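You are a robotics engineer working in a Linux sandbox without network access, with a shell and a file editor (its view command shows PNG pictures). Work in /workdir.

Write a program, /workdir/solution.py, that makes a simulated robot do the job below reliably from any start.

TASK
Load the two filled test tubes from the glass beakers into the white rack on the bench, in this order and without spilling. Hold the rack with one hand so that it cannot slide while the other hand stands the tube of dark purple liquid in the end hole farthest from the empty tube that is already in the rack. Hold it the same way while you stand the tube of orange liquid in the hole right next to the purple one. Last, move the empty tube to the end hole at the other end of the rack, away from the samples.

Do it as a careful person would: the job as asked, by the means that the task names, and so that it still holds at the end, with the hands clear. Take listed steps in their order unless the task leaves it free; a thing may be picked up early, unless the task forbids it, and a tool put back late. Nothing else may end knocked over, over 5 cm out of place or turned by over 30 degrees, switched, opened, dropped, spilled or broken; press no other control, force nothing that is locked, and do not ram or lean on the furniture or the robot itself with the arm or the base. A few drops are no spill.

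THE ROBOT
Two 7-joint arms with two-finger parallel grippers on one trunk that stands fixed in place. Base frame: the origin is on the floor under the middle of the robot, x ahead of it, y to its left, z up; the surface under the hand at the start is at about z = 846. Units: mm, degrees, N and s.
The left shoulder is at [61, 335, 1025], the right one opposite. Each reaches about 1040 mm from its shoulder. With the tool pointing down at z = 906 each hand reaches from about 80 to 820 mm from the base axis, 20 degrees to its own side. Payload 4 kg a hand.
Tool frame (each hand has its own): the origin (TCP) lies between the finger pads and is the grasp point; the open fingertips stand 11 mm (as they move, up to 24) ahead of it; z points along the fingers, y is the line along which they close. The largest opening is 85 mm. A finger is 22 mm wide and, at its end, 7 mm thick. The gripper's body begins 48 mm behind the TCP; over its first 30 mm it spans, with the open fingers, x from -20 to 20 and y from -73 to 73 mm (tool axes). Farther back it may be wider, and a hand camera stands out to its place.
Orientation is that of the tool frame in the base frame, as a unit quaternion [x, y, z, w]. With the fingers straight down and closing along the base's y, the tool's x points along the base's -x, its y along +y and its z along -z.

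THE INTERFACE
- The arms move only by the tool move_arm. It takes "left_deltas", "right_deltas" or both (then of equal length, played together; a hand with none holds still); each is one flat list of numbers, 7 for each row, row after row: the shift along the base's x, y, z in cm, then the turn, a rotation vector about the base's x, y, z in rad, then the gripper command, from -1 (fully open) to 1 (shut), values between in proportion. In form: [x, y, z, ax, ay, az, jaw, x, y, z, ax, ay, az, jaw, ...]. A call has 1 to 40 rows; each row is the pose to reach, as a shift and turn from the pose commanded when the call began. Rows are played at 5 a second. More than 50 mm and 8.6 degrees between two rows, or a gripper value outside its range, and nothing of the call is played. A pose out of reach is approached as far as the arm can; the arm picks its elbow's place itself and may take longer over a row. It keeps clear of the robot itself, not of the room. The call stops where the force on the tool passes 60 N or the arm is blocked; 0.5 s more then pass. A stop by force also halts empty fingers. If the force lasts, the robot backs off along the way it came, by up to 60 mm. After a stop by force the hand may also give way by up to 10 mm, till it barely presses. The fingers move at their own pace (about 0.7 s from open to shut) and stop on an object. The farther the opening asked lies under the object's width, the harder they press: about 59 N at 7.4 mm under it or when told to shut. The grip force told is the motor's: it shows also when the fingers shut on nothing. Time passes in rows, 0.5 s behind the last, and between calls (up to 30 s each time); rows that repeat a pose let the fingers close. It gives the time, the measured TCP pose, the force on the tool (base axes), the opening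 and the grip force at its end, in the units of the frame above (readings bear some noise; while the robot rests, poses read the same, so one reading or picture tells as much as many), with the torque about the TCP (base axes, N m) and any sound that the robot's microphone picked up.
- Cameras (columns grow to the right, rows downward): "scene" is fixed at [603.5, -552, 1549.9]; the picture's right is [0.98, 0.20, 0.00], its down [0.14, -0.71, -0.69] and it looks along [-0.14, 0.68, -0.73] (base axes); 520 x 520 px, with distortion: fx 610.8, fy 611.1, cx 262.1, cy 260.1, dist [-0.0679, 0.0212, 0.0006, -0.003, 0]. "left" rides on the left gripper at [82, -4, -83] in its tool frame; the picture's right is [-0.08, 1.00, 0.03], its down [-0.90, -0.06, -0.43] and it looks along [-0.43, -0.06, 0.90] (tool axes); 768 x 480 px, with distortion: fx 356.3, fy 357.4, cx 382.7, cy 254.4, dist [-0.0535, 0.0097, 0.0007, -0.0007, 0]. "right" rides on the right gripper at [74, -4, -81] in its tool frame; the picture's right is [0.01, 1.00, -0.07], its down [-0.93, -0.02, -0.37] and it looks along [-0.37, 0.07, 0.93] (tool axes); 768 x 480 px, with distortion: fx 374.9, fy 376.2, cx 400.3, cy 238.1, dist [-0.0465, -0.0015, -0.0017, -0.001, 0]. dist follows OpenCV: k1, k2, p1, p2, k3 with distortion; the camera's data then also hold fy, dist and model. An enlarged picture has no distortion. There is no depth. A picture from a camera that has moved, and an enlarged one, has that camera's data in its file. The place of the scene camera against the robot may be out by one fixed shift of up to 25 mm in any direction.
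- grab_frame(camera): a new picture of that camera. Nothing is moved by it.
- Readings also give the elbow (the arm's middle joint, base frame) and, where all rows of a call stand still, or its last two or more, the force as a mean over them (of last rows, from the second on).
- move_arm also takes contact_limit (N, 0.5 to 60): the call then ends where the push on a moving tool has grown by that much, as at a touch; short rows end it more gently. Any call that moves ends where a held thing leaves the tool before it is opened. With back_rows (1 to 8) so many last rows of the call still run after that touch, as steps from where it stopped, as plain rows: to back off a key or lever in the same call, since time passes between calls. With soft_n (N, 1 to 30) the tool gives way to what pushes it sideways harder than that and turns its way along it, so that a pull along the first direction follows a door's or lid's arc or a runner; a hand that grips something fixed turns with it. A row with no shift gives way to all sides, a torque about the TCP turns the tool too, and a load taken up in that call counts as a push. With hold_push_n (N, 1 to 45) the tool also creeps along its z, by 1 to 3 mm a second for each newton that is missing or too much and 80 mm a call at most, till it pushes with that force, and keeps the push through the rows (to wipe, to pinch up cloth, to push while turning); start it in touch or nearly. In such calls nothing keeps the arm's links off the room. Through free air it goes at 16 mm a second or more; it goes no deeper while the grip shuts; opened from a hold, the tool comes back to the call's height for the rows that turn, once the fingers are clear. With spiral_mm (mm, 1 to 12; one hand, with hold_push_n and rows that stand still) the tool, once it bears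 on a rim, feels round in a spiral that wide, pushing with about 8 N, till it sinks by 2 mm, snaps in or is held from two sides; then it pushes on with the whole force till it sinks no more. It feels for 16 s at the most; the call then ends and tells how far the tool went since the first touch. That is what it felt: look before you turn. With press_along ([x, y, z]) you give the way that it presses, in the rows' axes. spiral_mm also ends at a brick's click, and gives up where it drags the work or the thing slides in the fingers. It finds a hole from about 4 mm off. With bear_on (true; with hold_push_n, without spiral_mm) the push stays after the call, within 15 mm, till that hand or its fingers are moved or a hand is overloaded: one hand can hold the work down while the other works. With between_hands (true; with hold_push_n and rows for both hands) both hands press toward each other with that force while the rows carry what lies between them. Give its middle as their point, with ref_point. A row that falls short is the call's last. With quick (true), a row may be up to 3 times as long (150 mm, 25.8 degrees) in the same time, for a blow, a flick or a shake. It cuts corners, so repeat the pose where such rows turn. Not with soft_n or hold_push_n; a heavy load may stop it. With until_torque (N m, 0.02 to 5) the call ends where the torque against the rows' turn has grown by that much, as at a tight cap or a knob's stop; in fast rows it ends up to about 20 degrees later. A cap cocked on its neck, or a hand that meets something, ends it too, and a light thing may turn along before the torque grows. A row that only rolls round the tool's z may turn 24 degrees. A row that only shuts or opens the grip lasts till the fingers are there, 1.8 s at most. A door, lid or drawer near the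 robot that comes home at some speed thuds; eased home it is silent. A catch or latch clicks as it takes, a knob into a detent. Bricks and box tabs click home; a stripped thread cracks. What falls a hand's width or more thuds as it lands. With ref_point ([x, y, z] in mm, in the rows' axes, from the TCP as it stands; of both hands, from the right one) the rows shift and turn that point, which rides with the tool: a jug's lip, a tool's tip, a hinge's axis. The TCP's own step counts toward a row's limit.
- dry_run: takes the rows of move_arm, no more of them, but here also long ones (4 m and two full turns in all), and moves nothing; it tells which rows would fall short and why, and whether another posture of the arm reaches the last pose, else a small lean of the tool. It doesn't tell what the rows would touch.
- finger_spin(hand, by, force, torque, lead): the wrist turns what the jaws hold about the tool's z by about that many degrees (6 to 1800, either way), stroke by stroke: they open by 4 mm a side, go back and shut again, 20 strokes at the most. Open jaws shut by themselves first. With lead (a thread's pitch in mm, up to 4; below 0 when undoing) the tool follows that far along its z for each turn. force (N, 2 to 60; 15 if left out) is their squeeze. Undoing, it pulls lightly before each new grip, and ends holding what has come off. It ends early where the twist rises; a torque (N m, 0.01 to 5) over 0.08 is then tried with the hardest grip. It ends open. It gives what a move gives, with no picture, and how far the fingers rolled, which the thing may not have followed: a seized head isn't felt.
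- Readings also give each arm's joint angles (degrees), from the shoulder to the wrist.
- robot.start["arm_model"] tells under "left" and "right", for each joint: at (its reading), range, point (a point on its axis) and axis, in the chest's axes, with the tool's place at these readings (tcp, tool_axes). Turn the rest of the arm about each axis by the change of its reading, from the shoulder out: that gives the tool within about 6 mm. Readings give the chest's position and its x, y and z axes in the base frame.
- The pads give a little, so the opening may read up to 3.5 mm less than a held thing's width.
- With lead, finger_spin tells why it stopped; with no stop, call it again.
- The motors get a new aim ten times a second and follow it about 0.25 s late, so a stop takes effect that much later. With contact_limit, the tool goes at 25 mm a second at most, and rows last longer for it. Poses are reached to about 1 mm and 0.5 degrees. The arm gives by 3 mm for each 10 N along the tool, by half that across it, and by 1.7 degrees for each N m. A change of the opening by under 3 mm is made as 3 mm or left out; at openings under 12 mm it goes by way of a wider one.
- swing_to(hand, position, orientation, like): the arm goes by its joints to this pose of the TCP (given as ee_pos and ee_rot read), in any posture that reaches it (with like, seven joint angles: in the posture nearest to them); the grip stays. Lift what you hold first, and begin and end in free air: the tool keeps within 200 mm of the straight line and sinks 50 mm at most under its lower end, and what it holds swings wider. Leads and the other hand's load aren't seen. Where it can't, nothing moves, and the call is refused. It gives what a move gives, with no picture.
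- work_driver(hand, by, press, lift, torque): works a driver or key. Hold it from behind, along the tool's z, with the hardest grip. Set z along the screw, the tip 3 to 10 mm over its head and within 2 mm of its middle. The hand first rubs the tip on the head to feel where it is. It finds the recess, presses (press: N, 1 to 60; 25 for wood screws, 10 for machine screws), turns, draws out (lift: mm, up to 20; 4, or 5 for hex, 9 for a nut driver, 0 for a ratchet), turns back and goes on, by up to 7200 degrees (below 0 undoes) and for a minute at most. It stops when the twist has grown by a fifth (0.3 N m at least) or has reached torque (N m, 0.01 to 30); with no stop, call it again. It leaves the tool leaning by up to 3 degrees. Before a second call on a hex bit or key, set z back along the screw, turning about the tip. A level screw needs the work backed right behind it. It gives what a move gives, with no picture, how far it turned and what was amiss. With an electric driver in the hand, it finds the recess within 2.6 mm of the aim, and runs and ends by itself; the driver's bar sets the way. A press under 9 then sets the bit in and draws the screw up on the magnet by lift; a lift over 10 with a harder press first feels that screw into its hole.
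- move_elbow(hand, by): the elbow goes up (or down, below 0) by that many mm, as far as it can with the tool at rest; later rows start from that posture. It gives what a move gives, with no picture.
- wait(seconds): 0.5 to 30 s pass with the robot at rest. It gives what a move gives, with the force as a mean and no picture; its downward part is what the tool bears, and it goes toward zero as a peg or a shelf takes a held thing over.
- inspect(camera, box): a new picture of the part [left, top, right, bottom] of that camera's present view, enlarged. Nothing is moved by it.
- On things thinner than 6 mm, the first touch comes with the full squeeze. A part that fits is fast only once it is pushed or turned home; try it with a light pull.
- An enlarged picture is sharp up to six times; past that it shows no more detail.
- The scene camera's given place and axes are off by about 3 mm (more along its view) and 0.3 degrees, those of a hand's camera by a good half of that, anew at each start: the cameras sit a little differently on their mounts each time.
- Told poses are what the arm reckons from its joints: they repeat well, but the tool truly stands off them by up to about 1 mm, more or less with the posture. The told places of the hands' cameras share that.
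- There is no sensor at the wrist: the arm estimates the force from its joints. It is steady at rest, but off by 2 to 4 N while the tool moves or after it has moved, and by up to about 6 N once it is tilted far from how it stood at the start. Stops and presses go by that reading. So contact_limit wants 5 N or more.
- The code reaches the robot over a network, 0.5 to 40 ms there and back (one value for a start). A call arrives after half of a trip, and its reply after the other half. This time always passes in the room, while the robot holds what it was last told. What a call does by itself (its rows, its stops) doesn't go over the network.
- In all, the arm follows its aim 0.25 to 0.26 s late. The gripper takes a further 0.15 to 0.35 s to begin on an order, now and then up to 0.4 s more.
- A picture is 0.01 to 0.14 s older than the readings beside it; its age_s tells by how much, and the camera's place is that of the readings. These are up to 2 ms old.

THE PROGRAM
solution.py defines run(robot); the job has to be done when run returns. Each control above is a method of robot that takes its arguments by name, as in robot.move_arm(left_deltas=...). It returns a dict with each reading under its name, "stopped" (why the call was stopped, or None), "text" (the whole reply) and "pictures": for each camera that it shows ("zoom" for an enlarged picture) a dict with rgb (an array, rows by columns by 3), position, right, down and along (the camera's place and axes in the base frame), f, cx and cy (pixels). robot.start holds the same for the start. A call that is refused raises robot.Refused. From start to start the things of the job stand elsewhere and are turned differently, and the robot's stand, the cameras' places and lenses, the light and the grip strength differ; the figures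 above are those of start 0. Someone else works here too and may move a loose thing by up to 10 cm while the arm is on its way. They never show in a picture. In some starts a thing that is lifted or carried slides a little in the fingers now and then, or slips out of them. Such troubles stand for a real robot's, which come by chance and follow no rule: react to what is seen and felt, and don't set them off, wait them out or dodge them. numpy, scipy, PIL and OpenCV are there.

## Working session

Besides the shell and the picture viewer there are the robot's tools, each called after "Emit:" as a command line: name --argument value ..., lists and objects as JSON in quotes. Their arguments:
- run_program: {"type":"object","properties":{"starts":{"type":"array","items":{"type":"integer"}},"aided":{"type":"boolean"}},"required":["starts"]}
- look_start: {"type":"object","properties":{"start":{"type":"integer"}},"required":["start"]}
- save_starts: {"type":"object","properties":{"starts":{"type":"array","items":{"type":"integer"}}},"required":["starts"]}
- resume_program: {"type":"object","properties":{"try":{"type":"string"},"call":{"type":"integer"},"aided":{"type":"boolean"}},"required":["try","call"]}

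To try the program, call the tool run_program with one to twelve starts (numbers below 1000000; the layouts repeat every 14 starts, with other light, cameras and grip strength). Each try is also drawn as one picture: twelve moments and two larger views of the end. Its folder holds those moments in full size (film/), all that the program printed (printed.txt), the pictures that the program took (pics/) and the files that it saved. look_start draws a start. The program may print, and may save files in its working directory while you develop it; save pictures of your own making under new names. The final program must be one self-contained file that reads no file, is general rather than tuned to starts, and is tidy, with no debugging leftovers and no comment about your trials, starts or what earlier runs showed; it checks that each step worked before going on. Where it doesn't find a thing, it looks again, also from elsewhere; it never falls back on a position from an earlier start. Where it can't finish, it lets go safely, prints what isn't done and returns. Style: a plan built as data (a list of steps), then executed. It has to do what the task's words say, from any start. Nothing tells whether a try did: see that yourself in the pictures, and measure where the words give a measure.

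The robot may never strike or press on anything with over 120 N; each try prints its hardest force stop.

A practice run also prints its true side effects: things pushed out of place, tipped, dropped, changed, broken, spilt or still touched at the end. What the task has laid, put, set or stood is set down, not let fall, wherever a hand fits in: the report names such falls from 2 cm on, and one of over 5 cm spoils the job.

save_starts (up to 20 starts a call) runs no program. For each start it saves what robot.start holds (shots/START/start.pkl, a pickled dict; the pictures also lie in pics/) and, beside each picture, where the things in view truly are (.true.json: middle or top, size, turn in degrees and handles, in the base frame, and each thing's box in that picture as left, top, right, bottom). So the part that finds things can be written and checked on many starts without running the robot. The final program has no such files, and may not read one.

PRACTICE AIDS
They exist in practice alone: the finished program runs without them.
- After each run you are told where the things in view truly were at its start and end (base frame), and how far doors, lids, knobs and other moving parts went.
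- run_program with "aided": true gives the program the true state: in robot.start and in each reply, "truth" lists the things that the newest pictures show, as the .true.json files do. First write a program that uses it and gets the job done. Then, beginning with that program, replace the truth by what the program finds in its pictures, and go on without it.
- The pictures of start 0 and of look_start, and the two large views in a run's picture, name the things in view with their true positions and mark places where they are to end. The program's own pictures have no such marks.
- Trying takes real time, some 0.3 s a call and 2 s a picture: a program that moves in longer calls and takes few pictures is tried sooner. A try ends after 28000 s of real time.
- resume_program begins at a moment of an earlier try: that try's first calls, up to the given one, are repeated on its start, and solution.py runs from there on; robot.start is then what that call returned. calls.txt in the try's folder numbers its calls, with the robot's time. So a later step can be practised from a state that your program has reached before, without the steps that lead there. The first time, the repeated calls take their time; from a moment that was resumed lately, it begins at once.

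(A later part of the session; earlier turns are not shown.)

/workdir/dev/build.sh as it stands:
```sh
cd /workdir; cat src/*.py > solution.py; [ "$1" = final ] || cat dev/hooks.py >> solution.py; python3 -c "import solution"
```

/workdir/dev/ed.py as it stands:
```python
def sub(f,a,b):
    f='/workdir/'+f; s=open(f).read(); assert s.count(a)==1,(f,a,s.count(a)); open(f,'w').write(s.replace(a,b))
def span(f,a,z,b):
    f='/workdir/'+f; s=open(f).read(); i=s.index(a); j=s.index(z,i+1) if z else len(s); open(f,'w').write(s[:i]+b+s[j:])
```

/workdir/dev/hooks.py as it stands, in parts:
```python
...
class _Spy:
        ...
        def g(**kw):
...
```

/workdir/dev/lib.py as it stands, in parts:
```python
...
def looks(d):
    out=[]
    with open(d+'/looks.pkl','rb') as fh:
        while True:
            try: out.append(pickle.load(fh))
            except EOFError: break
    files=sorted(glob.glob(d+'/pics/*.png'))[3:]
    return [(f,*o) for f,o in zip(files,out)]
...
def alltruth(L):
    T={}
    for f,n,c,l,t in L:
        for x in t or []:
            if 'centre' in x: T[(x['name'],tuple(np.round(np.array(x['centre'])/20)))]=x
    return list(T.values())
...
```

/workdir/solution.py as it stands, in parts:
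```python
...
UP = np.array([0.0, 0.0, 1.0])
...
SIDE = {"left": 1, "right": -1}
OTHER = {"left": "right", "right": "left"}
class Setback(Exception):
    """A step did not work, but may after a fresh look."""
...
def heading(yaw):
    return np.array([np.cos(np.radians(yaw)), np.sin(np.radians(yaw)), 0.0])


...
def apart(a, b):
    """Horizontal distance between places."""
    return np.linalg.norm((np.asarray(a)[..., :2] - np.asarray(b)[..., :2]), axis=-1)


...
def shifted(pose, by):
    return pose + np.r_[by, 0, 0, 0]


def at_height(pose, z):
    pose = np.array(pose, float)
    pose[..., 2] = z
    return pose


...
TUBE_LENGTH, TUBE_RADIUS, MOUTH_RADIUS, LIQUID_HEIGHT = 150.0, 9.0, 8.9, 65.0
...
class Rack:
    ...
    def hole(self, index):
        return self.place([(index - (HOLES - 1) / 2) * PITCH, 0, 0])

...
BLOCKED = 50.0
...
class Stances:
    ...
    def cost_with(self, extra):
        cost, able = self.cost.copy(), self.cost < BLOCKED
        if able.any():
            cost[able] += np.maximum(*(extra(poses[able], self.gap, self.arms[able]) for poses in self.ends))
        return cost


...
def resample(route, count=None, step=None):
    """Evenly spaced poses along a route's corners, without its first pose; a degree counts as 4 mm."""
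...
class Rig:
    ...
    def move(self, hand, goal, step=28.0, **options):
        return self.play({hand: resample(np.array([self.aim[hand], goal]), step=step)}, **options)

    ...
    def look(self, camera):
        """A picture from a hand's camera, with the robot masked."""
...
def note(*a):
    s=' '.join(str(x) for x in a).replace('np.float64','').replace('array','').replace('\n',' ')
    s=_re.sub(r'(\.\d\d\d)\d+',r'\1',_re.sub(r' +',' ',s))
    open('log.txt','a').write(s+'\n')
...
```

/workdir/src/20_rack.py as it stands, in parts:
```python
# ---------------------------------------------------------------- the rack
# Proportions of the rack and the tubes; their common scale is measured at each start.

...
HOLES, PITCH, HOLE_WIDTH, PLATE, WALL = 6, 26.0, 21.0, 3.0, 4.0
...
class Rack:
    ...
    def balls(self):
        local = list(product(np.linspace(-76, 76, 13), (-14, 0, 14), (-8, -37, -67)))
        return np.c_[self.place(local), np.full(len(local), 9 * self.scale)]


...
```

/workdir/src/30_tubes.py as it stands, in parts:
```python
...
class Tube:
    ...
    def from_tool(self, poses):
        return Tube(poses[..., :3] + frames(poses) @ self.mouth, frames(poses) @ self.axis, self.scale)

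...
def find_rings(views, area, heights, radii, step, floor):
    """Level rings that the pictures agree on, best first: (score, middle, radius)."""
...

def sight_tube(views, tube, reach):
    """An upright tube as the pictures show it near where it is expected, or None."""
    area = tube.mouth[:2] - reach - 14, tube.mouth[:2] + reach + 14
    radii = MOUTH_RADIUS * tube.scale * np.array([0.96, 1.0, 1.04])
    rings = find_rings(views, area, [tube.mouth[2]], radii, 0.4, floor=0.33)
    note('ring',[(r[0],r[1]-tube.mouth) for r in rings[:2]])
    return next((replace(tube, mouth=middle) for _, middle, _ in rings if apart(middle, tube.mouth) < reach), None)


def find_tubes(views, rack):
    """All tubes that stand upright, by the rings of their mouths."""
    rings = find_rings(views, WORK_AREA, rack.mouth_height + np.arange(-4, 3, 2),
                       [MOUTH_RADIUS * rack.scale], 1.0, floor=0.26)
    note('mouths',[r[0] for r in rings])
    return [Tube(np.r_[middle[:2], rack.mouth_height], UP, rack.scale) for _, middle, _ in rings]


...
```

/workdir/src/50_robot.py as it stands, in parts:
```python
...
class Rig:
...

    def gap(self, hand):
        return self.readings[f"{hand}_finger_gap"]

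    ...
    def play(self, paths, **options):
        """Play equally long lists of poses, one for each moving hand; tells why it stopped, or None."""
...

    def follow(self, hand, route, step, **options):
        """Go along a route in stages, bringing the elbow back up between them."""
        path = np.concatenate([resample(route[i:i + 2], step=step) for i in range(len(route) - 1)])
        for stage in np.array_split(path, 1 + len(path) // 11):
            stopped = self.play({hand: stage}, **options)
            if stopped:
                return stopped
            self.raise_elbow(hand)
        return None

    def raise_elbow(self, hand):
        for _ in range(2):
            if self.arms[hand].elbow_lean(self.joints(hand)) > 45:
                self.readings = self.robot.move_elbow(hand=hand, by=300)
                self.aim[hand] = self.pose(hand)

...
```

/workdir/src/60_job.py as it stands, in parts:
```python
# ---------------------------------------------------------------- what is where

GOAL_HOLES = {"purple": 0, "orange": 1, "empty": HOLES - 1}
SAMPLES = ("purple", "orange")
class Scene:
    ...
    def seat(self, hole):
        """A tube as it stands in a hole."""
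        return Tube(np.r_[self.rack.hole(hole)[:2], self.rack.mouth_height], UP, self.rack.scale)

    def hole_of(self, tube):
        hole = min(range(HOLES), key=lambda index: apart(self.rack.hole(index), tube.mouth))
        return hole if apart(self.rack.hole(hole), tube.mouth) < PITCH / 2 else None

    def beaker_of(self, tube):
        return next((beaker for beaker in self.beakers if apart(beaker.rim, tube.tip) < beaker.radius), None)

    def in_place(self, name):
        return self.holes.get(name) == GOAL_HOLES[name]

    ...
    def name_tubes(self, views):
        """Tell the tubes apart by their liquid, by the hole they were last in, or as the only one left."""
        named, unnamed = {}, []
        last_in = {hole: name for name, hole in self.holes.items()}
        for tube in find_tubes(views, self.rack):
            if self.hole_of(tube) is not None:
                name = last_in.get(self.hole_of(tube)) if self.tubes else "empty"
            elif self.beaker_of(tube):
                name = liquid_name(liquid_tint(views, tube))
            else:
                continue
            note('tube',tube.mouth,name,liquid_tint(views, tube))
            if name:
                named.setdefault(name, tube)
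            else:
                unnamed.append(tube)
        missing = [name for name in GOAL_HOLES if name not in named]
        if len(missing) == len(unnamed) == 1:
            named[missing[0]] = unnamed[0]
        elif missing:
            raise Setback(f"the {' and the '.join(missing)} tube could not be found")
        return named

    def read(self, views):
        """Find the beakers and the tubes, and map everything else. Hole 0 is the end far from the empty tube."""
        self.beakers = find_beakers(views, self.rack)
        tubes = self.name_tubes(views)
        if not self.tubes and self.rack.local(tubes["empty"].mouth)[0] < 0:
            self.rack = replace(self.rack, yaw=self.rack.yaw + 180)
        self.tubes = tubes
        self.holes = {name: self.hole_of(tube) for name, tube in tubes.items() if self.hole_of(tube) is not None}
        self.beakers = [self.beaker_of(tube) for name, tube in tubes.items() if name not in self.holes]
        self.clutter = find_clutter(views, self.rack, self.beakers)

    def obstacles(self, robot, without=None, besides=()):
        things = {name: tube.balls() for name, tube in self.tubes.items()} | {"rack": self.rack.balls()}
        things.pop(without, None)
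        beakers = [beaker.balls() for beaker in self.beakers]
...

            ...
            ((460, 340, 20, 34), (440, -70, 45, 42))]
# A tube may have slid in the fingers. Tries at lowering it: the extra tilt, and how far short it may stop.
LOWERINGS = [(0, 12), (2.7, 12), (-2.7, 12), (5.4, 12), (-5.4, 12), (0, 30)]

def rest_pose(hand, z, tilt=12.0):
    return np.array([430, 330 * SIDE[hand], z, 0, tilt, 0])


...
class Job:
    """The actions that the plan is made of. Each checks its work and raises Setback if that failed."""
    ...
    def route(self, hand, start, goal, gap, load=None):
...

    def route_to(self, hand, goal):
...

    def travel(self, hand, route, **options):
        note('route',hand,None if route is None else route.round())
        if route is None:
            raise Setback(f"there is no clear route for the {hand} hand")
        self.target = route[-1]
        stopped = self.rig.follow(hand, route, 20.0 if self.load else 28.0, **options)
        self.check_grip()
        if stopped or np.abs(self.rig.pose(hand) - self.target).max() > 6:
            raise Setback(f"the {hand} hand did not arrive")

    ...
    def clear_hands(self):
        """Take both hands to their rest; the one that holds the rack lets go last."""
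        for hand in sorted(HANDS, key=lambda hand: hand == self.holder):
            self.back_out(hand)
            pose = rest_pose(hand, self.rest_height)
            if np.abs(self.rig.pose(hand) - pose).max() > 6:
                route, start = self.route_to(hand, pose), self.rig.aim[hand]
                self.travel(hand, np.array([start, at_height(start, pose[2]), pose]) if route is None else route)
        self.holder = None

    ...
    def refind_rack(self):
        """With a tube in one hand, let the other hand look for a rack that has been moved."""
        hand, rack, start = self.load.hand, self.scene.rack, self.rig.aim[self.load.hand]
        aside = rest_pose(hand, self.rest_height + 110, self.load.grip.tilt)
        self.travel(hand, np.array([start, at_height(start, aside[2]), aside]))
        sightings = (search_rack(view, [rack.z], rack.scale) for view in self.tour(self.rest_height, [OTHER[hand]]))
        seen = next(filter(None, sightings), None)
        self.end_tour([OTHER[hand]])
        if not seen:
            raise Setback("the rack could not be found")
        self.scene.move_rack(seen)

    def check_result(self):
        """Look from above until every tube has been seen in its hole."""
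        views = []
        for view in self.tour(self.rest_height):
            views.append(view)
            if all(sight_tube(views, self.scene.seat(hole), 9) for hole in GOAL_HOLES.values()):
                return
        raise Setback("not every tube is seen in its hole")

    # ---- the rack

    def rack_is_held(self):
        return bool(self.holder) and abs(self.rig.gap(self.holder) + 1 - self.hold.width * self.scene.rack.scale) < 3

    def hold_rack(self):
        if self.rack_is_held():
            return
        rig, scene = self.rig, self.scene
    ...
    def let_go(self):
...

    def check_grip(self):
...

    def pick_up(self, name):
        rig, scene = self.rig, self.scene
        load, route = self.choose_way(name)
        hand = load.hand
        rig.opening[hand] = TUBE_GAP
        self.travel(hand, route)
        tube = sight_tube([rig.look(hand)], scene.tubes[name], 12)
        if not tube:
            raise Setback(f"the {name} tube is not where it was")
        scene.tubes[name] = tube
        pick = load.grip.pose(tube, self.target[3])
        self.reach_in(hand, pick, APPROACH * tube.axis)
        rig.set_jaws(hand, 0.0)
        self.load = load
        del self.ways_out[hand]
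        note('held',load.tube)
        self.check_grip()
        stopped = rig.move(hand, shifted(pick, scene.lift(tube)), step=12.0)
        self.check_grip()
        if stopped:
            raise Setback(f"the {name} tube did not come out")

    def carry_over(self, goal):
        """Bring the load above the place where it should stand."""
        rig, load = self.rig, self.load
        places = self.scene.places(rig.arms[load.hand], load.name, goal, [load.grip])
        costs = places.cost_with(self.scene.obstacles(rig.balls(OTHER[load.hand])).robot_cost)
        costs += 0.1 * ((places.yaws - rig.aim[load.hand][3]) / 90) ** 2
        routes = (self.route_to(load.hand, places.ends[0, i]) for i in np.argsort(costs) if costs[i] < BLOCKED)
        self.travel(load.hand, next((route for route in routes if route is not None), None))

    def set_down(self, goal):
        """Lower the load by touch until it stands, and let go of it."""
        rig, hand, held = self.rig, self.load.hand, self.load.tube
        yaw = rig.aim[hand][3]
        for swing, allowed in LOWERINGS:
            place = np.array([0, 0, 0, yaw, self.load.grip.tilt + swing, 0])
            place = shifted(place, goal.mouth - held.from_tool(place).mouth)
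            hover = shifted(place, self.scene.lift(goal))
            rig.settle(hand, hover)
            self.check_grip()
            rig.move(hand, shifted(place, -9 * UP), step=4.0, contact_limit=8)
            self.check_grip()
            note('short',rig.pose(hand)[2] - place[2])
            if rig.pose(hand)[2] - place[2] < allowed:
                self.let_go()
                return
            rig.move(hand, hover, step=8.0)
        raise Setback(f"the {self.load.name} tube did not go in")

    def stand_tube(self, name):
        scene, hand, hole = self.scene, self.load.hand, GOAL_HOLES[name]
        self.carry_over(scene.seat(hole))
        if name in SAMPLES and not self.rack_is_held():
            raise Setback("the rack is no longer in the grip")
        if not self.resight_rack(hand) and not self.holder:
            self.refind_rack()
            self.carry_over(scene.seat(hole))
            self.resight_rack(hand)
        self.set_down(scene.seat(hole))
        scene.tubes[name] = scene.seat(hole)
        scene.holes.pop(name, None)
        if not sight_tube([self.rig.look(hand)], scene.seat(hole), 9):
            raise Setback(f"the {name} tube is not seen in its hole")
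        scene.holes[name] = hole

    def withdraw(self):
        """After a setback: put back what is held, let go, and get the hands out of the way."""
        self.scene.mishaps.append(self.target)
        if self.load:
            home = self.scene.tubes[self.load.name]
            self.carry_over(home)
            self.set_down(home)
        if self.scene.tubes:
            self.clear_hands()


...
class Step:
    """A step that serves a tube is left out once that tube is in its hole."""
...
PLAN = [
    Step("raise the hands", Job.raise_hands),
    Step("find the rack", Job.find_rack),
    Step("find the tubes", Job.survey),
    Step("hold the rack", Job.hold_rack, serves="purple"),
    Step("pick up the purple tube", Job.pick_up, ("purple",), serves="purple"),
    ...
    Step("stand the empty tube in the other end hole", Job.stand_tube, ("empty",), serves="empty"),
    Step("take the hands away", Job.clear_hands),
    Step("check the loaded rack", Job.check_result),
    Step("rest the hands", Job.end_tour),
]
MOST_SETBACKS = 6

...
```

View /workdir/dev/m0.png

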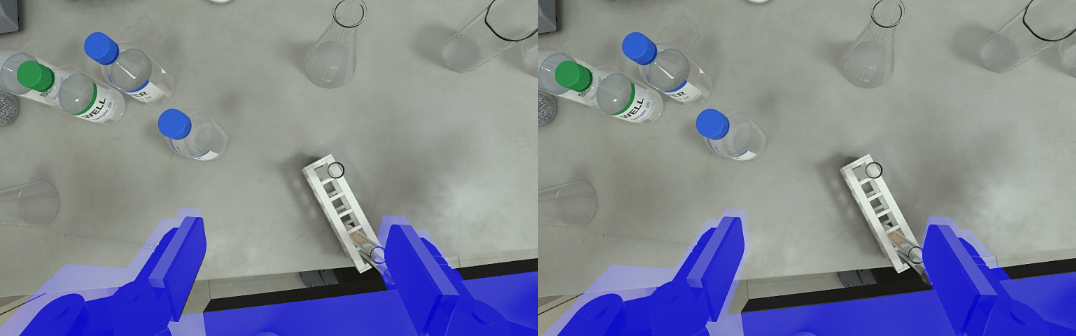

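View /workdir/runs/010_start31/film.png

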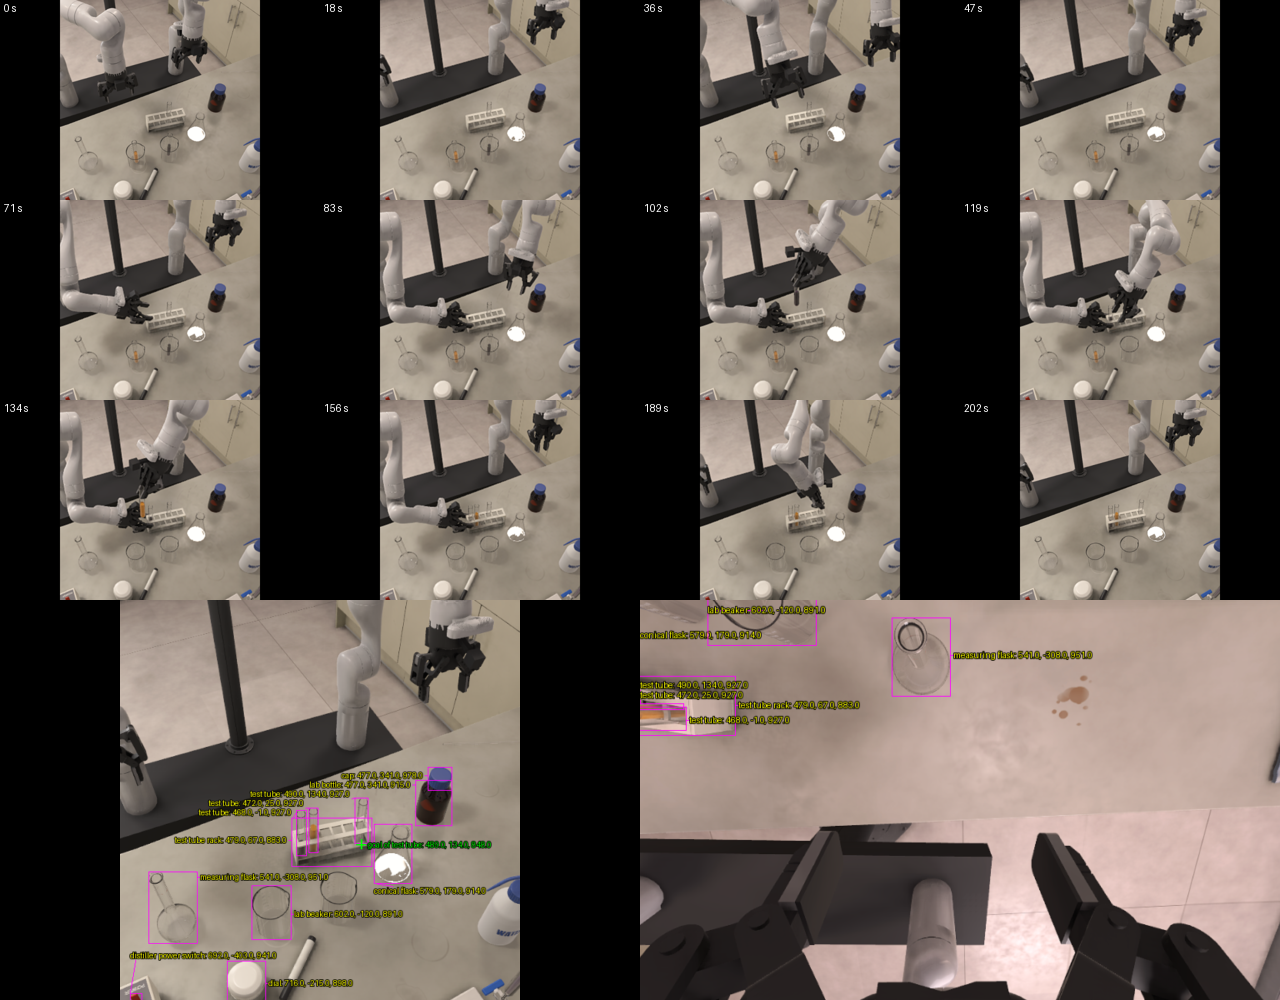

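```bash
cd /workdir && python3 - <<'E'
import sys; sys.path.insert(0,'dev')
from ed import *
f='src/60_job.py'
sub('src/30_tubes.py',"1.0, floor=0.26)","1.0, floor=0.22)")
span('src/30_tubes.py','def sight_tube','def find_tubes','''def sight_tube(view, tube):
    """An upright tube as one picture shows it near where it is expected, or None."""
    area = tube.mouth[:2] - 26, tube.mouth[:2] + 26
    radii = MOUTH_RADIUS * tube.scale * np.array([0.96, 1.0, 1.04])
    rings = find_rings([view], area, [tube.mouth[2]], radii, 0.4, floor=0.38)
    note('ring',[(r[0],r[1]-tube.mouth) for r in rings[:2]])
    return next((replace(tube, mouth=middle) for _, middle, _ in rings if apart(middle, tube.mouth) < 12), None)


''')
sub(f,"sight_tube([rig.look(hand)], scene.tubes[name], 12)","sight_tube(rig.look(hand), scene.tubes[name])")
sub(f,"sight_tube([self.rig.look(hand)], scene.seat(hole), 9)","sight_tube(self.rig.look(hand), scene.seat(hole))")
span(f,'    def check_result','    # ---- the rack','''    def check_result(self):
        """Look down on the rack, from several places if need be, until every tube has been seen in its hole."""
        rack, unseen = self.scene.rack, [self.scene.seat(hole) for hole in GOAL_HOLES.values()]
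        hand = "left" if rack.y > 0 else "right"
        for back, aside in ((70, 0), (40, 60), (100, -50)):
            pose = np.array([max(rack.x - back, 320), rack.y + aside, self.rest_height, 0, 24, 0])
            self.travel(hand, self.route_to(hand, pose))
            view = self.rig.look(hand)
            unseen = [tube for tube in unseen if not sight_tube(view, tube)]
            if not unseen:
                return
        raise Setback("not every tube is seen in its hole")

''')
sub(f,'''    Step("take the hands away", Job.clear_hands),
    Step("check the loaded rack", Job.check_result),
    Step("rest the hands", Job.end_tour),
''','''    Step("clear the view", Job.clear_hands),
    Step("check the loaded rack", Job.check_result),
    Step("take the hands away", Job.clear_hands),
''')
sub(f,"np.array([430, 330 * SIDE[hand], z, 0, tilt, 0])","np.array([400, 395 * SIDE[hand], z, 0, tilt, 0])")
sub(f,'''        if len(missing) == len(unnamed) == 1:''','''        if len(missing) == 1 and unnamed:''')
sub(f,'''        self.tubes = tubes
        self.holes = {name: self.hole_of(tube) for name, tube in tubes.items() if self.hole_of(tube) is not None}
''','''        self.holes = {name: self.hole_of(tube) for name, tube in tubes.items() if self.hole_of(tube) is not None}
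        self.tubes = tubes | {name: self.seat(hole) for name, hole in self.holes.items()}
''')
span(f,'# A tube may have slid','\n\ndef rest_pose','''# A tube may have slid in the fingers. Tries at lowering it: shift ahead, extra tilt, and how far short it may stop.
LOWERINGS = [(0, 0, 12), (6, 0, 12), (-6, 0, 12), (3, 4, 12), (-3, -4, 12), (0, 0, 30)]
''')
sub(f,"for swing, allowed in LOWERINGS","for ahead, swing, allowed in LOWERINGS")
sub(f,"goal.mouth - held.from_tool(place).mouth)","goal.mouth + ahead * heading(yaw) - held.from_tool(place).mouth)")
sub(f,'''        if stopped:
            raise Setback(f"the {name} tube did not come out")''','''        if stopped:
            rig.move(hand, pick, step=4.0, contact_limit=8)
            self.let_go()
            raise Setback(f"the {name} tube did not come out")''')
E
sh dev/build.sh; cat dev/faults.py >> solution.py; cat >> solution.py <<'E'
FAULTS={1:('orange slide-8','empty rack far'),7:('purple drop80','empty slide8'),13:('purple slide8','orange drop80')}
E
cd dev; python3 mont.py 2 0.6 ../runs/010_start31/pics/000_right.png $(ls ../runs/010_start31/pics/*right.png | sed -n 4p) ; (python3 fake.py 0 1 2 3 4 5 6 & python3 fake.py 7 8 9 10 11 12 13; wait) | cut -d' ' -f1,6-
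```

```text
0 176 ('left', 79.0, 180, 40) marg 19 room 70 calls 59 el 3 cpu 10 ok
7 -155 ('left', 79.0, 0, -25) marg 15 room 51 calls 61 el 1 cpu 10 ok
1 33 ('left', 79.0, 180, 40) marg 18 room 57 calls 63 el 1 cpu 11 ok
8 -18 ('left', -82.0, -90, 74) marg 16 room 70 calls 64 el 2 cpu 11 ok
2 -1 ('left', 82.0, -90, 54) marg 14 room 70 calls 59 el 1 cpu 9 ok
9 -99 ('left', -79.0, 0, 60) marg 18 room 70 calls 60 el 1 cpu 10 ok
3 81 ('right', -79.0, 0, 60) marg 14 room 70 calls 61 el 2 cpu 11 ok
10 -179 ('left', 79.0, 0, -25) marg 18 room 62 calls 63 el 3 cpu 12 ok
11 -98 ('left', -79.0, 0, 60) marg 12 room 70 calls 64 el 2 cpu 9 ok
4 100 ('left', 79.0, 0, -35) marg 8 room 70 calls 61 el 0 cpu 11 ok
12 -62 ('left', -79.0, 180, -55) marg 9 room 70 calls 63 el 1 cpu 9 ok
5 116 ('left', 79.0, 0, -15) marg 15 room 70 calls 61 el 1 cpu 11 ok
13 19 ('left', 79.0, 180, 30) marg 15 room 70 calls 64 el 0 cpu 10 ok
6 129 ('left', 79.0, 0, -15) marg 9 room 55 calls 60 el 1 cpu 11 ok
```

View /workdir/dev/m0.png

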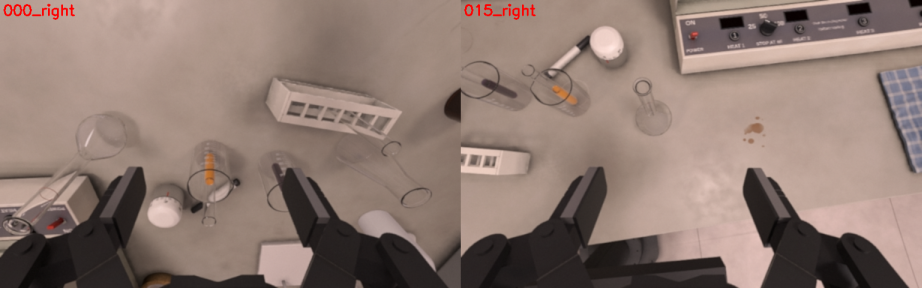

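Emit:
run_program --starts '[1,7,13]' --aided true

```text
start 1: the program ran to its end; ended at 462 s after 320 calls; force stops 0; side effects: none; picture: runs/012_start1/film.png
truly, at the start (base frame, mm): test tube rack middle [443.0, 152.0, 776.0], turned 32.0 degrees; test tube middle [695.0, -15.0, 814.0], turned -89.0 degrees; first rack hole top [392.0, 120.0, 745.0], turned 32.0 degrees; test tube middle [671.0, -136.0, 814.0], turned -89.0 degrees; second rack hole top [412.0, 133.0, 745.0], turned 32.0 degrees; test tube middle [453.0, 159.0, 814.0], turned 32.0 degrees; sixth rack hole top [494.0, 185.0, 745.0], turned 32.0 degrees; wash bottle middle [710.0, 243.0, 832.0], turned -118.0 degrees; lab beaker middle [670.0, -135.0, 785.0], turned -89.0 degrees; conical flask middle [663.0, 94.0, 806.0], turned -98.0 degrees; stirring rod middle [407.0, 490.0, 744.0], turned -98.0 degrees; lab beaker middle [695.0, -14.0, 785.0], turned -89.0 degrees; sample bottle middle [706.0, 476.0, 813.0], turned -101.0 degrees; bottle cap middle [676.0, 577.0, 881.0], turned -90.0 degrees; dial middle [756.0, -226.0, 784.0], turned to 0.0 degrees (shut 0.0, open 355.0)
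truly, at the end (base frame, mm): test tube rack middle [443.0, 152.0, 776.0], turned 33.0 degrees; test tube middle [388.0, 120.0, 814.0], turned -80.0 degrees; first rack hole top [392.0, 120.0, 745.0], turned 33.0 degrees; test tube middle [412.0, 131.0, 814.0], turned -78.0 degrees; second rack hole top [412.0, 133.0, 745.0], turned 33.0 degrees; test tube middle [428.0, 208.0, 811.0], turned 34.0 degrees; sixth rack hole top [494.0, 185.0, 745.0], turned 33.0 degrees; stirring rod middle [407.0, 490.0, 744.0], turned -98.0 degrees; bottle cap middle [706.0, 476.0, 881.0], turned -101.0 degrees; bottle cap middle [676.0, 577.0, 881.0], turned -90.0 degrees; sample bottle middle [706.0, 476.0, 813.0], turned -101.0 degrees; sample bottle middle [676.0, 577.0, 813.0], turned -90.0 degrees
truly, parts that move: dial turns from 0 (shut) to 355 (open) degrees: 0 at the start, 0 to 0 on the way, 0 at the end; distiller power switch turns from 0 (shut) to 50 (open) degrees: -0 at the start, -0 to -0 on the way, -0 at the end; first heat key slides from 0 (shut) to 1 (open) mm: -0 at the start, -0 to -0 on the way, -0 at the end; stop volume dial turns from 0 (shut) to 120 (open) degrees: 0 at the start, 0 to 0 on the way, 0 at the end; burette stopcock turns from 0 (shut) to 90 (open) degrees: 0 at the start, 0 to 0 on the way, 0 at the end; second heat key slides from 0 (shut) to 1 (open) mm: -0 at the start, -0 to -0 on the way, -0 at the end
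Could not stand the empty tube in the other end hole: row 1 steps farther than a row can; nothing moved.
Could not find the tubes: the empty tube could not be found.
Could not find the tubes: the empty tube could not be found.
Could not find the tubes: the empty tube could not be found.
Could not find the tubes: the empty tube could not be found.
Could not find the tubes: the empty tube could not be found.
Could not find the tubes: the empty tube could not be found.
Not done: standing the empty tube in its hole.

start 7: the program ran to its end; ended at 324 s after 191 calls; force stops 0; side effects: none; picture: runs/012_start7/film.png
truly, at the start (base frame, mm): test tube rack middle [463.0, -96.0, 892.0], turned -155.0 degrees; test tube middle [638.0, -151.0, 936.0], turned -97.0 degrees; first rack hole top [526.0, -66.0, 856.0], turned -155.0 degrees; test tube middle [590.0, -285.0, 936.0], turned -97.0 degrees; second rack hole top [501.0, -78.0, 856.0], turned -155.0 degrees; test tube middle [450.0, -102.0, 937.0], turned -155.0 degrees; sixth rack hole top [400.0, -125.0, 856.0], turned -155.0 degrees; lab beaker middle [590.0, -283.0, 900.0], turned -97.0 degrees; jar lid middle [707.0, -370.0, 947.0], turned -134.0 degrees; conical flask middle [644.0, -17.0, 934.0], turned -137.0 degrees; lab beaker middle [638.0, -149.0, 900.0], turned -97.0 degrees; bead jar middle [707.0, -370.0, 902.0], turned -134.0 degrees; dial middle [646.0, -511.0, 906.0], turned to 0.0 degrees (shut 0.0, open 355.0); distiller power switch middle [629.0, -585.0, 952.0], turned to -0.0 degrees (shut 0.0, open 50.0); kitchen timer middle [646.0, -511.0, 871.0], turned -140.0 degrees; marker middle [771.0, -313.0, 860.0], turned 29.0 degrees
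truly, at the end (base frame, mm): test tube rack middle [464.0, -95.0, 892.0], turned -155.0 degrees; test tube middle [526.0, -66.0, 937.0], turned -88.0 degrees; first rack hole top [527.0, -66.0, 856.0], turned -155.0 degrees; test tube middle [501.0, -78.0, 937.0], turned -102.0 degrees; second rack hole top [502.0, -78.0, 856.0], turned -155.0 degrees; test tube middle [402.0, -125.0, 937.0], turned -160.0 degrees; sixth rack hole top [401.0, -125.0, 856.0], turned -155.0 degrees; lab beaker middle [590.0, -283.0, 900.0], turned -97.0 degrees; distiller power switch middle [629.0, -585.0, 952.0], turned to -0.0 degrees (shut 0.0, open 50.0); jar lid middle [707.0, -370.0, 947.0], turned -134.0 degrees; dial middle [646.0, -511.0, 906.0], turned to 0.0 degrees (shut 0.0, open 355.0); kitchen timer middle [646.0, -511.0, 871.0], turned -140.0 degrees; bead jar middle [707.0, -370.0, 902.0], turned -134.0 degrees; first heat key middle [614.0, -673.0, 940.0], slid to -0.0 (shut 0.0, open 2.0)
truly, parts that move: dial turns from 0 (shut) to 355 (open) degrees: 0 at the start, 0 to 0 on the way, 0 at the end; distiller power switch turns from 0 (shut) to 50 (open) degrees: -0 at the start, -0 to -0 on the way, -0 at the end; burette stopcock turns from 0 (shut) to 90 (open) degrees: 0 at the start, 0 to 0 on the way, 0 at the end; first heat key slides from 0 (shut) to 2 (open) mm: -0 at the start, -0 to -0 on the way, -0 at the end
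Could not pick up the purple tube: the purple tube is not in the grip.
The rack is loaded.

start 13: the program ran to its end; ended at 318 s after 193 calls; force stops 0; side effects: none; picture: runs/012_start13/film.png
truly, at the start (base frame, mm): test tube rack middle [369.0, 148.0, 884.0], turned 19.0 degrees; test tube middle [611.0, -122.0, 928.0], turned -92.0 degrees; first rack hole top [304.0, 126.0, 848.0], turned 19.0 degrees; test tube middle [574.0, -258.0, 928.0], turned -92.0 degrees; second rack hole top [330.0, 135.0, 848.0], turned 19.0 degrees; test tube middle [382.0, 153.0, 928.0], turned 19.0 degrees; sixth rack hole top [435.0, 171.0, 848.0], turned 19.0 degrees; bottle cap middle [525.0, 363.0, 994.0], turned -122.0 degrees; spare bottle middle [525.0, 363.0, 921.0], turned -122.0 degrees; lab beaker middle [611.0, -120.0, 898.0], turned -92.0 degrees; bottle cap middle [649.0, 455.0, 994.0], turned -109.0 degrees; lab beaker middle [574.0, -256.0, 898.0], turned -92.0 degrees; cap middle [511.0, -405.0, 980.0], turned 49.0 degrees; conical flask middle [634.0, 115.0, 918.0], turned -114.0 degrees; sample bottle middle [649.0, 455.0, 921.0], turned -109.0 degrees; lab bottle middle [511.0, -405.0, 916.0], turned 49.0 degrees
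truly, at the end (base frame, mm): test tube rack middle [369.0, 148.0, 884.0], turned 19.0 degrees; test tube middle [304.0, 126.0, 928.0], turned -72.0 degrees; first rack hole top [304.0, 126.0, 848.0], turned 19.0 degrees; test tube middle [329.0, 136.0, 928.0], turned -99.0 degrees; second rack hole top [330.0, 135.0, 848.0], turned 19.0 degrees; test tube middle [434.0, 170.0, 928.0], turned 23.0 degrees; sixth rack hole top [434.0, 171.0, 848.0], turned 19.0 degrees; bottle cap middle [525.0, 363.0, 994.0], turned -122.0 degrees; cap middle [511.0, -405.0, 980.0], turned 49.0 degrees; lab bottle middle [511.0, -405.0, 916.0], turned 49.0 degrees; spare bottle middle [525.0, 363.0, 921.0], turned -122.0 degrees; lab beaker middle [574.0, -256.0, 898.0], turned -92.0 degrees; distiller power switch middle [638.0, -551.0, 943.0], turned to -0.0 degrees (shut 0.0, open 50.0); stirring rod middle [355.0, 545.0, 848.0], turned -104.0 degrees; sample bottle middle [649.0, 455.0, 921.0], turned -109.0 degrees; sample bottle middle [628.0, 557.0, 921.0], turned -54.0 degrees
truly, parts that move: distiller power switch turns from 0 (shut) to 50 (open) degrees: -0 at the start, -0 to -0 on the way, -0 at the end; dial turns from 0 (shut) to 355 (open) degrees: 0 at the start, 0 to 0 on the way, 0 at the end; burette stopcock turns from 0 (shut) to 90 (open) degrees: 0 at the start, 0 to 0 on the way, 0 at the end; stirrer plate stir dial turns from 0 (shut) to 180 (open) degrees: 0 at the start, 0 to 0 on the way, 0 at the end; first heat key slides from 0 (shut) to 2 (open) mm: -0 at the start, -0 to -0 on the way, -0 at the end
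Could not pick up the orange tube: the orange tube is not in the grip.
The rack is loaded.
```

```bash
cd /workdir && python3 dev/sum.py 012
```

```text
012_start1 n 320 S8/8 B45,44,25 M50,43,41 r76 15.6 s-0.1 r60 r69 ! orange slide-8 16.1/15.6 s66.0  s-0.1 r66 r73 ! empty rack far noseen 0.14 SETBACK row 1 steps farther than a row can; nothing moved 15.6 s-3.8 S10/10 B49,46,29 M40,39,33 SETBACK the empty tube could not be found S8/8 B49,46,27 M42,42,36 SETBACK the empty tube could not be found S8/8 B53,47,29 M43,40,36,22 SETBACK the empty tube could not be found S9/9 B49,48,30 M40,36,34 SETBACK the empty tube could not be found S9/9 B49,45,27 M45,42,34 SETBACK the empty tube could not be found S9/9 B49,48,27 M43,42,38,23 SETBACK the empty tube could not be found {'REFUSED row  steps farther than a row can; nothing moved', 'right hand out of reach, approached as far as the arm can: row  (row : joint  at its end ( is at the shoulder); short by  mm and  degrees)'}
012_start13 n 193 S7/7 B42,39,27,27 M49,45,41 r78 ! purple slide8 18.8 s70.3  s75.2  s-0.1 r65 ! orange drop80 r72 SETBACK the orange tube is not in the grip S7/7 B43,41,30,28 M41,38,25 r70 18.3 s0.3 r60 r73 19.1 s0.9 r75 {'heard: thud'}
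012_start7 n 191 S11/11 B45,41,39 M48,48,46 ! purple drop80 r65 SETBACK the purple tube is not in the grip S9/9 B47,41,39,25,25 M47,46,45 r65 18.4 s-0.3 r66 r69 19.6/19.2 s0.4 r71 r75 ! empty slide8 19.6 s76.6  s76.8  s0.8 r77 
```

```bash
cd /workdir && sed -n '/empty rack far/,/SETBACK/p' runs/012_start1/log.txt | cut -c1-330; grep "joint . at its end" runs/012_start1/log.txt | cut -c1-400
```

```text
! empty rack far
route right [[451. 157. 951. 15. 20. 0.] [451. 157. 951. 15. 20. 0.] [456. 192. 991. 14. 20. 0.] [459. 213. 991. 13. 20. 0.] [463. 244. 952. 13. 20. -0.] [463. 244. 952. 13. 20. -0.]]
 # 106 move_arm 196.5 ('r', [462.9, 244.0, 951.4], 15.6, [0.0, -0.1, -0.3], [58, 49, -7, 51, 23, 67, -56]) [('tube', 465, 244, 898, 0)]
 # 107 grab_frame right 
seen None 0.148
route right [[ 463. 244. 951. 13. 20. -0.] [ 463. 244. 1206. 13. 20. -0.] [ 400. -395. 1206. 0. 20. 0.]]
 # 108 move_arm 199.1 ('r', [461.8, 242.5, 1121.4], 15.6, [-0.1, -1.0, -0.9], [61, 57, -4, 1, 19, 106, -42]) [('tube', 464, 243, 1068, 0)] right hand out of reach, approached as far as the arm can: row 9 (row 9: joint 4 at its end (1 is at the shoulder); short by 7.0 mm and 0.0 degrees)
 # 109 move_arm 200.3 ('r', [462.2, 242.3, 1124.4], 15.6, [-0.1, -0.4, -1.6], [61, 56, -4, 2, 19, 106, -42]) [('tube', 464, 243, 1071, 1)] right hand out of reach, approached as far as the arm can: row 1 (row 1: joint 4 at its end (1 is at the shoulder); short by 42.0 mm and 0.0 degrees)
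 # 110 move_arm REFUSED row 1 steps farther than a row can; nothing moved
SETBACK row 1 steps farther than a row can; nothing moved
 # 108 move_arm 199.1 ('r', [461.8, 242.5, 1121.4], 15.6, [-0.1, -1.0, -0.9], [61, 57, -4, 1, 19, 106, -42]) [('tube', 464, 243, 1068, 0)] right hand out of reach, approached as far as the arm can: row 9 (row 9: joint 4 at its end (1 is at the shoulder); short by 7.0 mm and 0.0 degrees)
 # 109 move_arm 200.3 ('r', [462.2, 242.3, 1124.4], 15.6, [-0.1, -0.4, -1.6], [61, 56, -4, 2, 19, 106, -42]) [('tube', 464, 243, 1071, 1)] right hand out of reach, approached as far as the arm can: row 1 (row 1: joint 4 at its end (1 is at the shoulder); short by 42.0 mm and 0.0 degrees)
```

```bash
cd /workdir && python3 - <<'E'
import sys; sys.path.insert(0,'dev')
from ed import *
f='src/60_job.py'
span('src/50_robot.py','    def follow','    def raise_elbow','''    def follow(self, hand, route, step, **options):
        """Go along a route in stages, bringing the elbow back up between them; tells whether it arrived."""
        path = np.concatenate([resample(route[i:i + 2], step=step) for i in range(len(route) - 1)])
        for stage in np.array_split(path, 1 + len(path) // 11):
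            if self.play({hand: stage}, **options) or not self.is_at(hand, stage[-1]):
                return False
            self.raise_elbow(hand)
        return True

''')
sub('src/50_robot.py','''    def gap(self, hand):''','''    def is_at(self, hand, pose):
        return np.abs(self.pose(hand) - pose).max() < 8

    def gap(self, hand):''')
sub(f,'''        stopped = self.rig.follow(hand, route, 20.0 if self.load else 28.0, **options)
        self.check_grip()
        if stopped or np.abs(self.rig.pose(hand) - self.target).max() > 6:''','''        arrived = self.rig.follow(hand, route, 20.0 if self.load else 28.0, **options)
        self.check_grip()
        if not arrived:''')
sub(f,"if np.abs(self.rig.pose(hand) - pose).max() > 6:","if not self.rig.is_at(hand, pose):")
sub(f,'''        hand, rack, start = self.load.hand, self.scene.rack, self.rig.aim[self.load.hand]
        aside = rest_pose(hand, self.rest_height + 110, self.load.grip.tilt)
        self.travel(hand, np.array([start, at_height(start, aside[2]), aside]))
''','''        hand, rack = self.load.hand, self.scene.rack
        self.rig.move(hand, shifted(self.rig.aim[hand], (rack.mouth_height - rack.z) * UP), step=12.0)
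        self.travel(hand, self.route_to(hand, rest_pose(hand, self.rest_height + 80, self.load.grip.tilt)))
''')
sub(f,'''            elif self.beaker_of(tube):
                name''','''            elif self.beaker_of(tube) or self.tubes:
                name''')
sub(f,'''        self.beakers = [self.beaker_of(tube) for name, tube in tubes.items() if name not in self.holes]
''','''        self.beakers = list(filter(None, (self.beaker_of(tubes[name]) for name in tubes if name not in self.holes)))
''')
E
sh dev/build.sh; cat dev/faults.py >> solution.py; cat >> solution.py <<'E'
FAULTS={1:('empty rack far',),3:('empty rack far','rack far'),8:('rack near','empty rack far')}
E
```

```text
(no output)
```

Emit:
run_program --starts '[1,3]' --aided true

```text
start 1: the program ran to its end; ended at 234 s after 126 calls; force stops 0; side effects: none; picture: runs/013_start1/film.png
truly, at the start (base frame, mm): test tube rack middle [443.0, 152.0, 776.0], turned 32.0 degrees; test tube middle [695.0, -15.0, 814.0], turned -89.0 degrees; first rack hole top [392.0, 120.0, 745.0], turned 32.0 degrees; test tube middle [671.0, -136.0, 814.0], turned -89.0 degrees; second rack hole top [412.0, 133.0, 745.0], turned 32.0 degrees; test tube middle [453.0, 159.0, 814.0], turned 32.0 degrees; sixth rack hole top [494.0, 185.0, 745.0], turned 32.0 degrees; wash bottle middle [710.0, 243.0, 832.0], turned -118.0 degrees; lab beaker middle [670.0, -135.0, 785.0], turned -89.0 degrees; conical flask middle [663.0, 94.0, 806.0], turned -98.0 degrees; stirring rod middle [407.0, 490.0, 744.0], turned -98.0 degrees; lab beaker middle [695.0, -14.0, 785.0], turned -89.0 degrees; sample bottle middle [706.0, 476.0, 813.0], turned -101.0 degrees; bottle cap middle [676.0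, 577.0, 881.0], turned -90.0 degrees; dial middle [756.0, -226.0, 784.0], turned to 0.0 degrees (shut 0.0, open 355.0)
truly, at the end (base frame, mm): test tube rack middle [443.0, 152.0, 776.0], turned 33.0 degrees; test tube middle [392.0, 119.0, 814.0], turned -91.0 degrees; first rack hole top [392.0, 119.0, 745.0], turned 33.0 degrees; test tube middle [413.0, 132.0, 814.0], turned -78.0 degrees; second rack hole top [412.0, 132.0, 745.0], turned 33.0 degrees; test tube middle [493.0, 183.0, 814.0], turned 19.0 degrees; sixth rack hole top [494.0, 184.0, 745.0], turned 33.0 degrees; stirring rod middle [407.0, 490.0, 744.0], turned -98.0 degrees; sample bottle middle [706.0, 476.0, 813.0], turned -101.0 degrees; sample bottle middle [676.0, 577.0, 813.0], turned -90.0 degrees
truly, parts that move: dial turns from 0 (shut) to 355 (open) degrees: 0 at the start, 0 to 0 on the way, 0 at the end; distiller power switch turns from 0 (shut) to 50 (open) degrees: -0 at the start, -0 to -0 on the way, -0 at the end; first heat key slides from 0 (shut) to 1 (open) mm: -0 at the start, -0 to -0 on the way, -0 at the end; stop volume dial turns from 0 (shut) to 120 (open) degrees: 0 at the start, 0 to 0 on the way, 0 at the end; burette stopcock turns from 0 (shut) to 90 (open) degrees: 0 at the start, 0 to 0 on the way, 0 at the end
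The rack is loaded.

start 3: the program ran to its end; ended at 290 s after 176 calls; force stops 0; side effects: none; picture: runs/013_start3/film.png
truly, at the start (base frame, mm): test tube rack middle [478.0, 67.0, 883.0], turned 81.0 degrees; test tube middle [625.0, 16.0, 926.0], turned -86.0 degrees; first rack hole top [468.0, 0.0, 848.0], turned 81.0 degrees; test tube middle [602.0, -122.0, 926.0], turned -86.0 degrees; second rack hole top [472.0, 27.0, 848.0], turned 81.0 degrees; test tube middle [480.0, 80.0, 927.0], turned 81.0 degrees; sixth rack hole top [489.0, 134.0, 848.0], turned 81.0 degrees; cap middle [477.0, 341.0, 978.0], turned -153.0 degrees; lab bottle middle [477.0, 341.0, 915.0], turned -153.0 degrees; measuring flask middle [541.0, -308.0, 951.0], turned -95.0 degrees; lab beaker middle [602.0, -120.0, 891.0], turned -86.0 degrees; conical flask middle [579.0, 179.0, 914.0], turned -130.0 degrees; lab beaker middle [625.0, 18.0, 891.0], turned -86.0 degrees; dial middle [716.0, -215.0, 898.0], turned to 0.0 degrees (shut 0.0, open 355.0); marker middle [711.0, -107.0, 852.0], turned 42.0 degrees; kitchen timer middle [716.0, -215.0, 863.0], turned -99.0 degrees
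truly, at the end (base frame, mm): test tube rack middle [479.0, 67.0, 883.0], turned 81.0 degrees; test tube middle [469.0, -2.0, 927.0], turned -95.0 degrees; first rack hole top [469.0, 0.0, 848.0], turned 81.0 degrees; test tube middle [472.0, 26.0, 927.0], turned -111.0 degrees; second rack hole top [473.0, 27.0, 848.0], turned 81.0 degrees; test tube middle [489.0, 133.0, 927.0], turned 29.0 degrees; sixth rack hole top [490.0, 134.0, 848.0], turned 81.0 degrees; cap middle [477.0, 341.0, 978.0], turned -153.0 degrees; lab bottle middle [477.0, 341.0, 915.0], turned -153.0 degrees; measuring flask middle [541.0, -308.0, 951.0], turned -95.0 degrees; sample bottle middle [617.0, 577.0, 930.0], turned -31.0 degrees; conical flask middle [579.0, 179.0, 914.0], turned -130.0 degrees; stirring rod middle [316.0, 626.0, 847.0], turned -110.0 degrees; sample bottle middle [581.0, 677.0, 930.0], turned -135.0 degrees
truly, parts that move: dial turns from 0 (shut) to 355 (open) degrees: 0 at the start, 0 to 0 on the way, 0 at the end; distiller power switch turns from 0 (shut) to 50 (open) degrees: -0 at the start, -0 to -0 on the way, -0 at the end; first heat key slides from 0 (shut) to 2 (open) mm: -0 at the start, -0 to -0 on the way, -0 at the end; stop volume dial turns from 0 (shut) to 120 (open) degrees: 0 at the start, 0 to 0 on the way, 0 at the end; burette stopcock turns from 0 (shut) to 90 (open) degrees: 0 at the start, 0 to 0 on the way, 0 at the end
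Could not hold the rack: the rack is not where it was.
The rack is loaded.
```

```bash
cd /workdir && python3 dev/sum.py 013
```

```text
013_start1 n 126 S8/8 B45,43 M51,44,41 r70 16.1 s0.2 r64 r68 15.6 s0.2 r70 r76 ! empty rack far noseen 0.12 16.4/85.3/16.4 s-0.0 r77 
013_start3 n 176 S11/11 B45,44,33 M52,50,48 ! rack far noseen 0.81 SETBACK the rack is not where it was S12/12 B46,45,32 M52,51,48 r64 noseen 0.06 19.0 s1.0 r63 r76 noseen 0.06 18.7 s0.8 r75 r74 ! empty rack far noseen 0.14 17.7/84.7/17.7 s0.5 r76 
```

```bash
cd /workdir && python3 - <<'E'
import sys; sys.path.insert(0,'dev')
from ed import *
f='src/60_job.py'
span(f,'    def carry_over','    def set_down','''    def route_over(self, goal):
        """The best route that brings the load above a place where it could stand, or None."""
        rig, load = self.rig, self.load
        places = self.scene.places(rig.arms[load.hand], load.name, goal, [load.grip])
        costs = places.cost_with(self.scene.obstacles(rig.balls(OTHER[load.hand])).robot_cost)
        costs += 0.1 * ((places.yaws - rig.aim[load.hand][3]) / 90) ** 2
        routes = (self.route_to(load.hand, places.ends[0, i]) for i in np.argsort(costs) if costs[i] < BLOCKED)
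        return next((route for route in routes if route is not None), None)

''')
s=open(f).read().replace("self.carry_over(scene.seat(hole))","self.travel(hand, self.route_over(scene.seat(hole)))"); open(f,'w').write(s)
span(f,'    def withdraw','\n\n# ------','''    def put_back(self):
        """Stand the load where it came from or, if there is no way there, in a free hole."""
        scene = self.scene
        free = [scene.seat(hole) for hole in range(HOLES) if hole not in scene.holes.values()]
        for goal in [scene.tubes[self.load.name], *free]:
            route = self.route_over(goal)
            if route is not None:
                self.travel(self.load.hand, route)
                self.set_down(goal)
                return
        raise Setback(f"there is nowhere to stand the {self.load.name} tube")

    def withdraw(self):
        """After a setback: put back what is held, let go, and get the hands out of the way."""
        self.scene.mishaps.append(self.target)
        if self.load:
            self.put_back()
        if self.scene.tubes:
            self.clear_hands()
''')
span(f,'MOST_SETBACKS = 6',None,'''RETREAT = [Step("let go and withdraw", Job.withdraw)]
ATTEMPTS = 7


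def carry_out(job, steps):
    """Execute steps in their order; tells whether all of them worked."""
    for step in steps:
        if step.serves and job.scene.in_place(step.serves):
            continue
        try:
            note('==',step.title)
            step.action(job, *step.arguments)
        except (Setback, job.rig.robot.Refused) as trouble:
            note('SETBACK',trouble)
            print(f"Could not {step.title}: {trouble}.")
            return False
    return True


def run(robot):
    """Carry out the plan. After a setback, withdraw, look afresh and go on with what is left."""
    job = Job(robot)
    for _ in range(ATTEMPTS):
        if carry_out(job, PLAN):
            print("The rack is loaded.")
            return
        if not any(carry_out(job, RETREAT) for _ in range(3)):
            break
    left = [step.title for step in PLAN if step.action is Job.stand_tube and not job.scene.in_place(step.serves)]
    print(f"Not done: {'; '.join(left) or 'check the loaded rack and take the hands away'}.")
''')
sub('src/20_rack.py',"their common scale is measured at each start.","their common scale is measured in the pictures.")
open('dev/build.sh','w').write('''cd /workdir
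if [ "$1" = final ]; then cat src/*.py | grep -vE '^ *(note|dump)\\(' > solution.py; else cat src/*.py dev/hooks.py > solution.py; fi
python3 -c "import solution"
''')
E
sh dev/build.sh final; wc -l solution.py; python3 -m pyflakes solution.py 2>&1 | head; awk 'length>120' solution.py; python3 - <<'E'
import ast,re
s=open('/workdir/solution.py').read(); t=ast.parse(s)
names=[n.name for n in ast.walk(t) if isinstance(n,(ast.FunctionDef,ast.ClassDef))]+[x.id for n in t.body if isinstance(n,ast.Assign) for x in ast.walk(n.targets[0]) if isinstance(x,ast.Name)]
print([n for n in names if len(re.findall(r'\b'+n+r'\b',s))<2])
E
cd dev; python3 - <<'E'
from lib import *
done=set()
for d in sorted(glob.glob('/workdir/runs/010*')+glob.glob('/workdir/runs/007*')):
    k=int(d.split('start')[-1])%14
    if k in done: continue
    done.add(k); T=alltruth(looks(d)); g=lambda n:np.array([t for t in T if t['name']==n][0]['size'])
    print(k,(g('test tube rack')/[168,44,75]).round(3),g('test tube')/[18,18,150],g('lab beaker'))
E
```

```text
1454 solution.py
python3.13: No module named pyflakes
['run', 'slant']
0 [1.05 1.04 1.05] [1.11 1.11 1.05] [73. 70. 94.]
1 [0.93 0.93 0.93] [1.   1.   0.93] [65. 62. 88.]
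10 [0.96 0.95 0.96] [1.06 1.06 0.97] [76. 72. 86.]
11 [1.07 1.07 1.08] [1.17 1.17 1.07] [78. 75. 95.]
12 [0.95 0.95 0.95] [1.   1.   0.95] [67. 64. 94.]
13 [1.06 1.07 1.05] [1.11 1.11 1.06] [ 77.  73. 108.]
2 [1.06 1.07 1.05] [1.11 1.11 1.06] [79. 76. 93.]
4 [0.92 0.93 0.92] [1.   1.   0.93] [64. 61. 93.]
5 [0.97 0.98 0.97] [1.06 1.06 0.97] [73. 70. 89.]
6 [1.05 1.04 1.04] [1.11 1.11 1.05] [72. 69. 99.]
7 [1.07 1.07 1.07] [1.17 1.17 1.07] [80. 76. 97.]
8 [0.95 0.95 0.95] [1.   1.   0.95] [70. 67. 96.]
9 [1.05 1.04 1.05] [1.11 1.11 1.05] [75. 72. 94.]
3 [1.05 1.04 1.04] [1.11 1.11 1.05] [79. 75. 94.]
```

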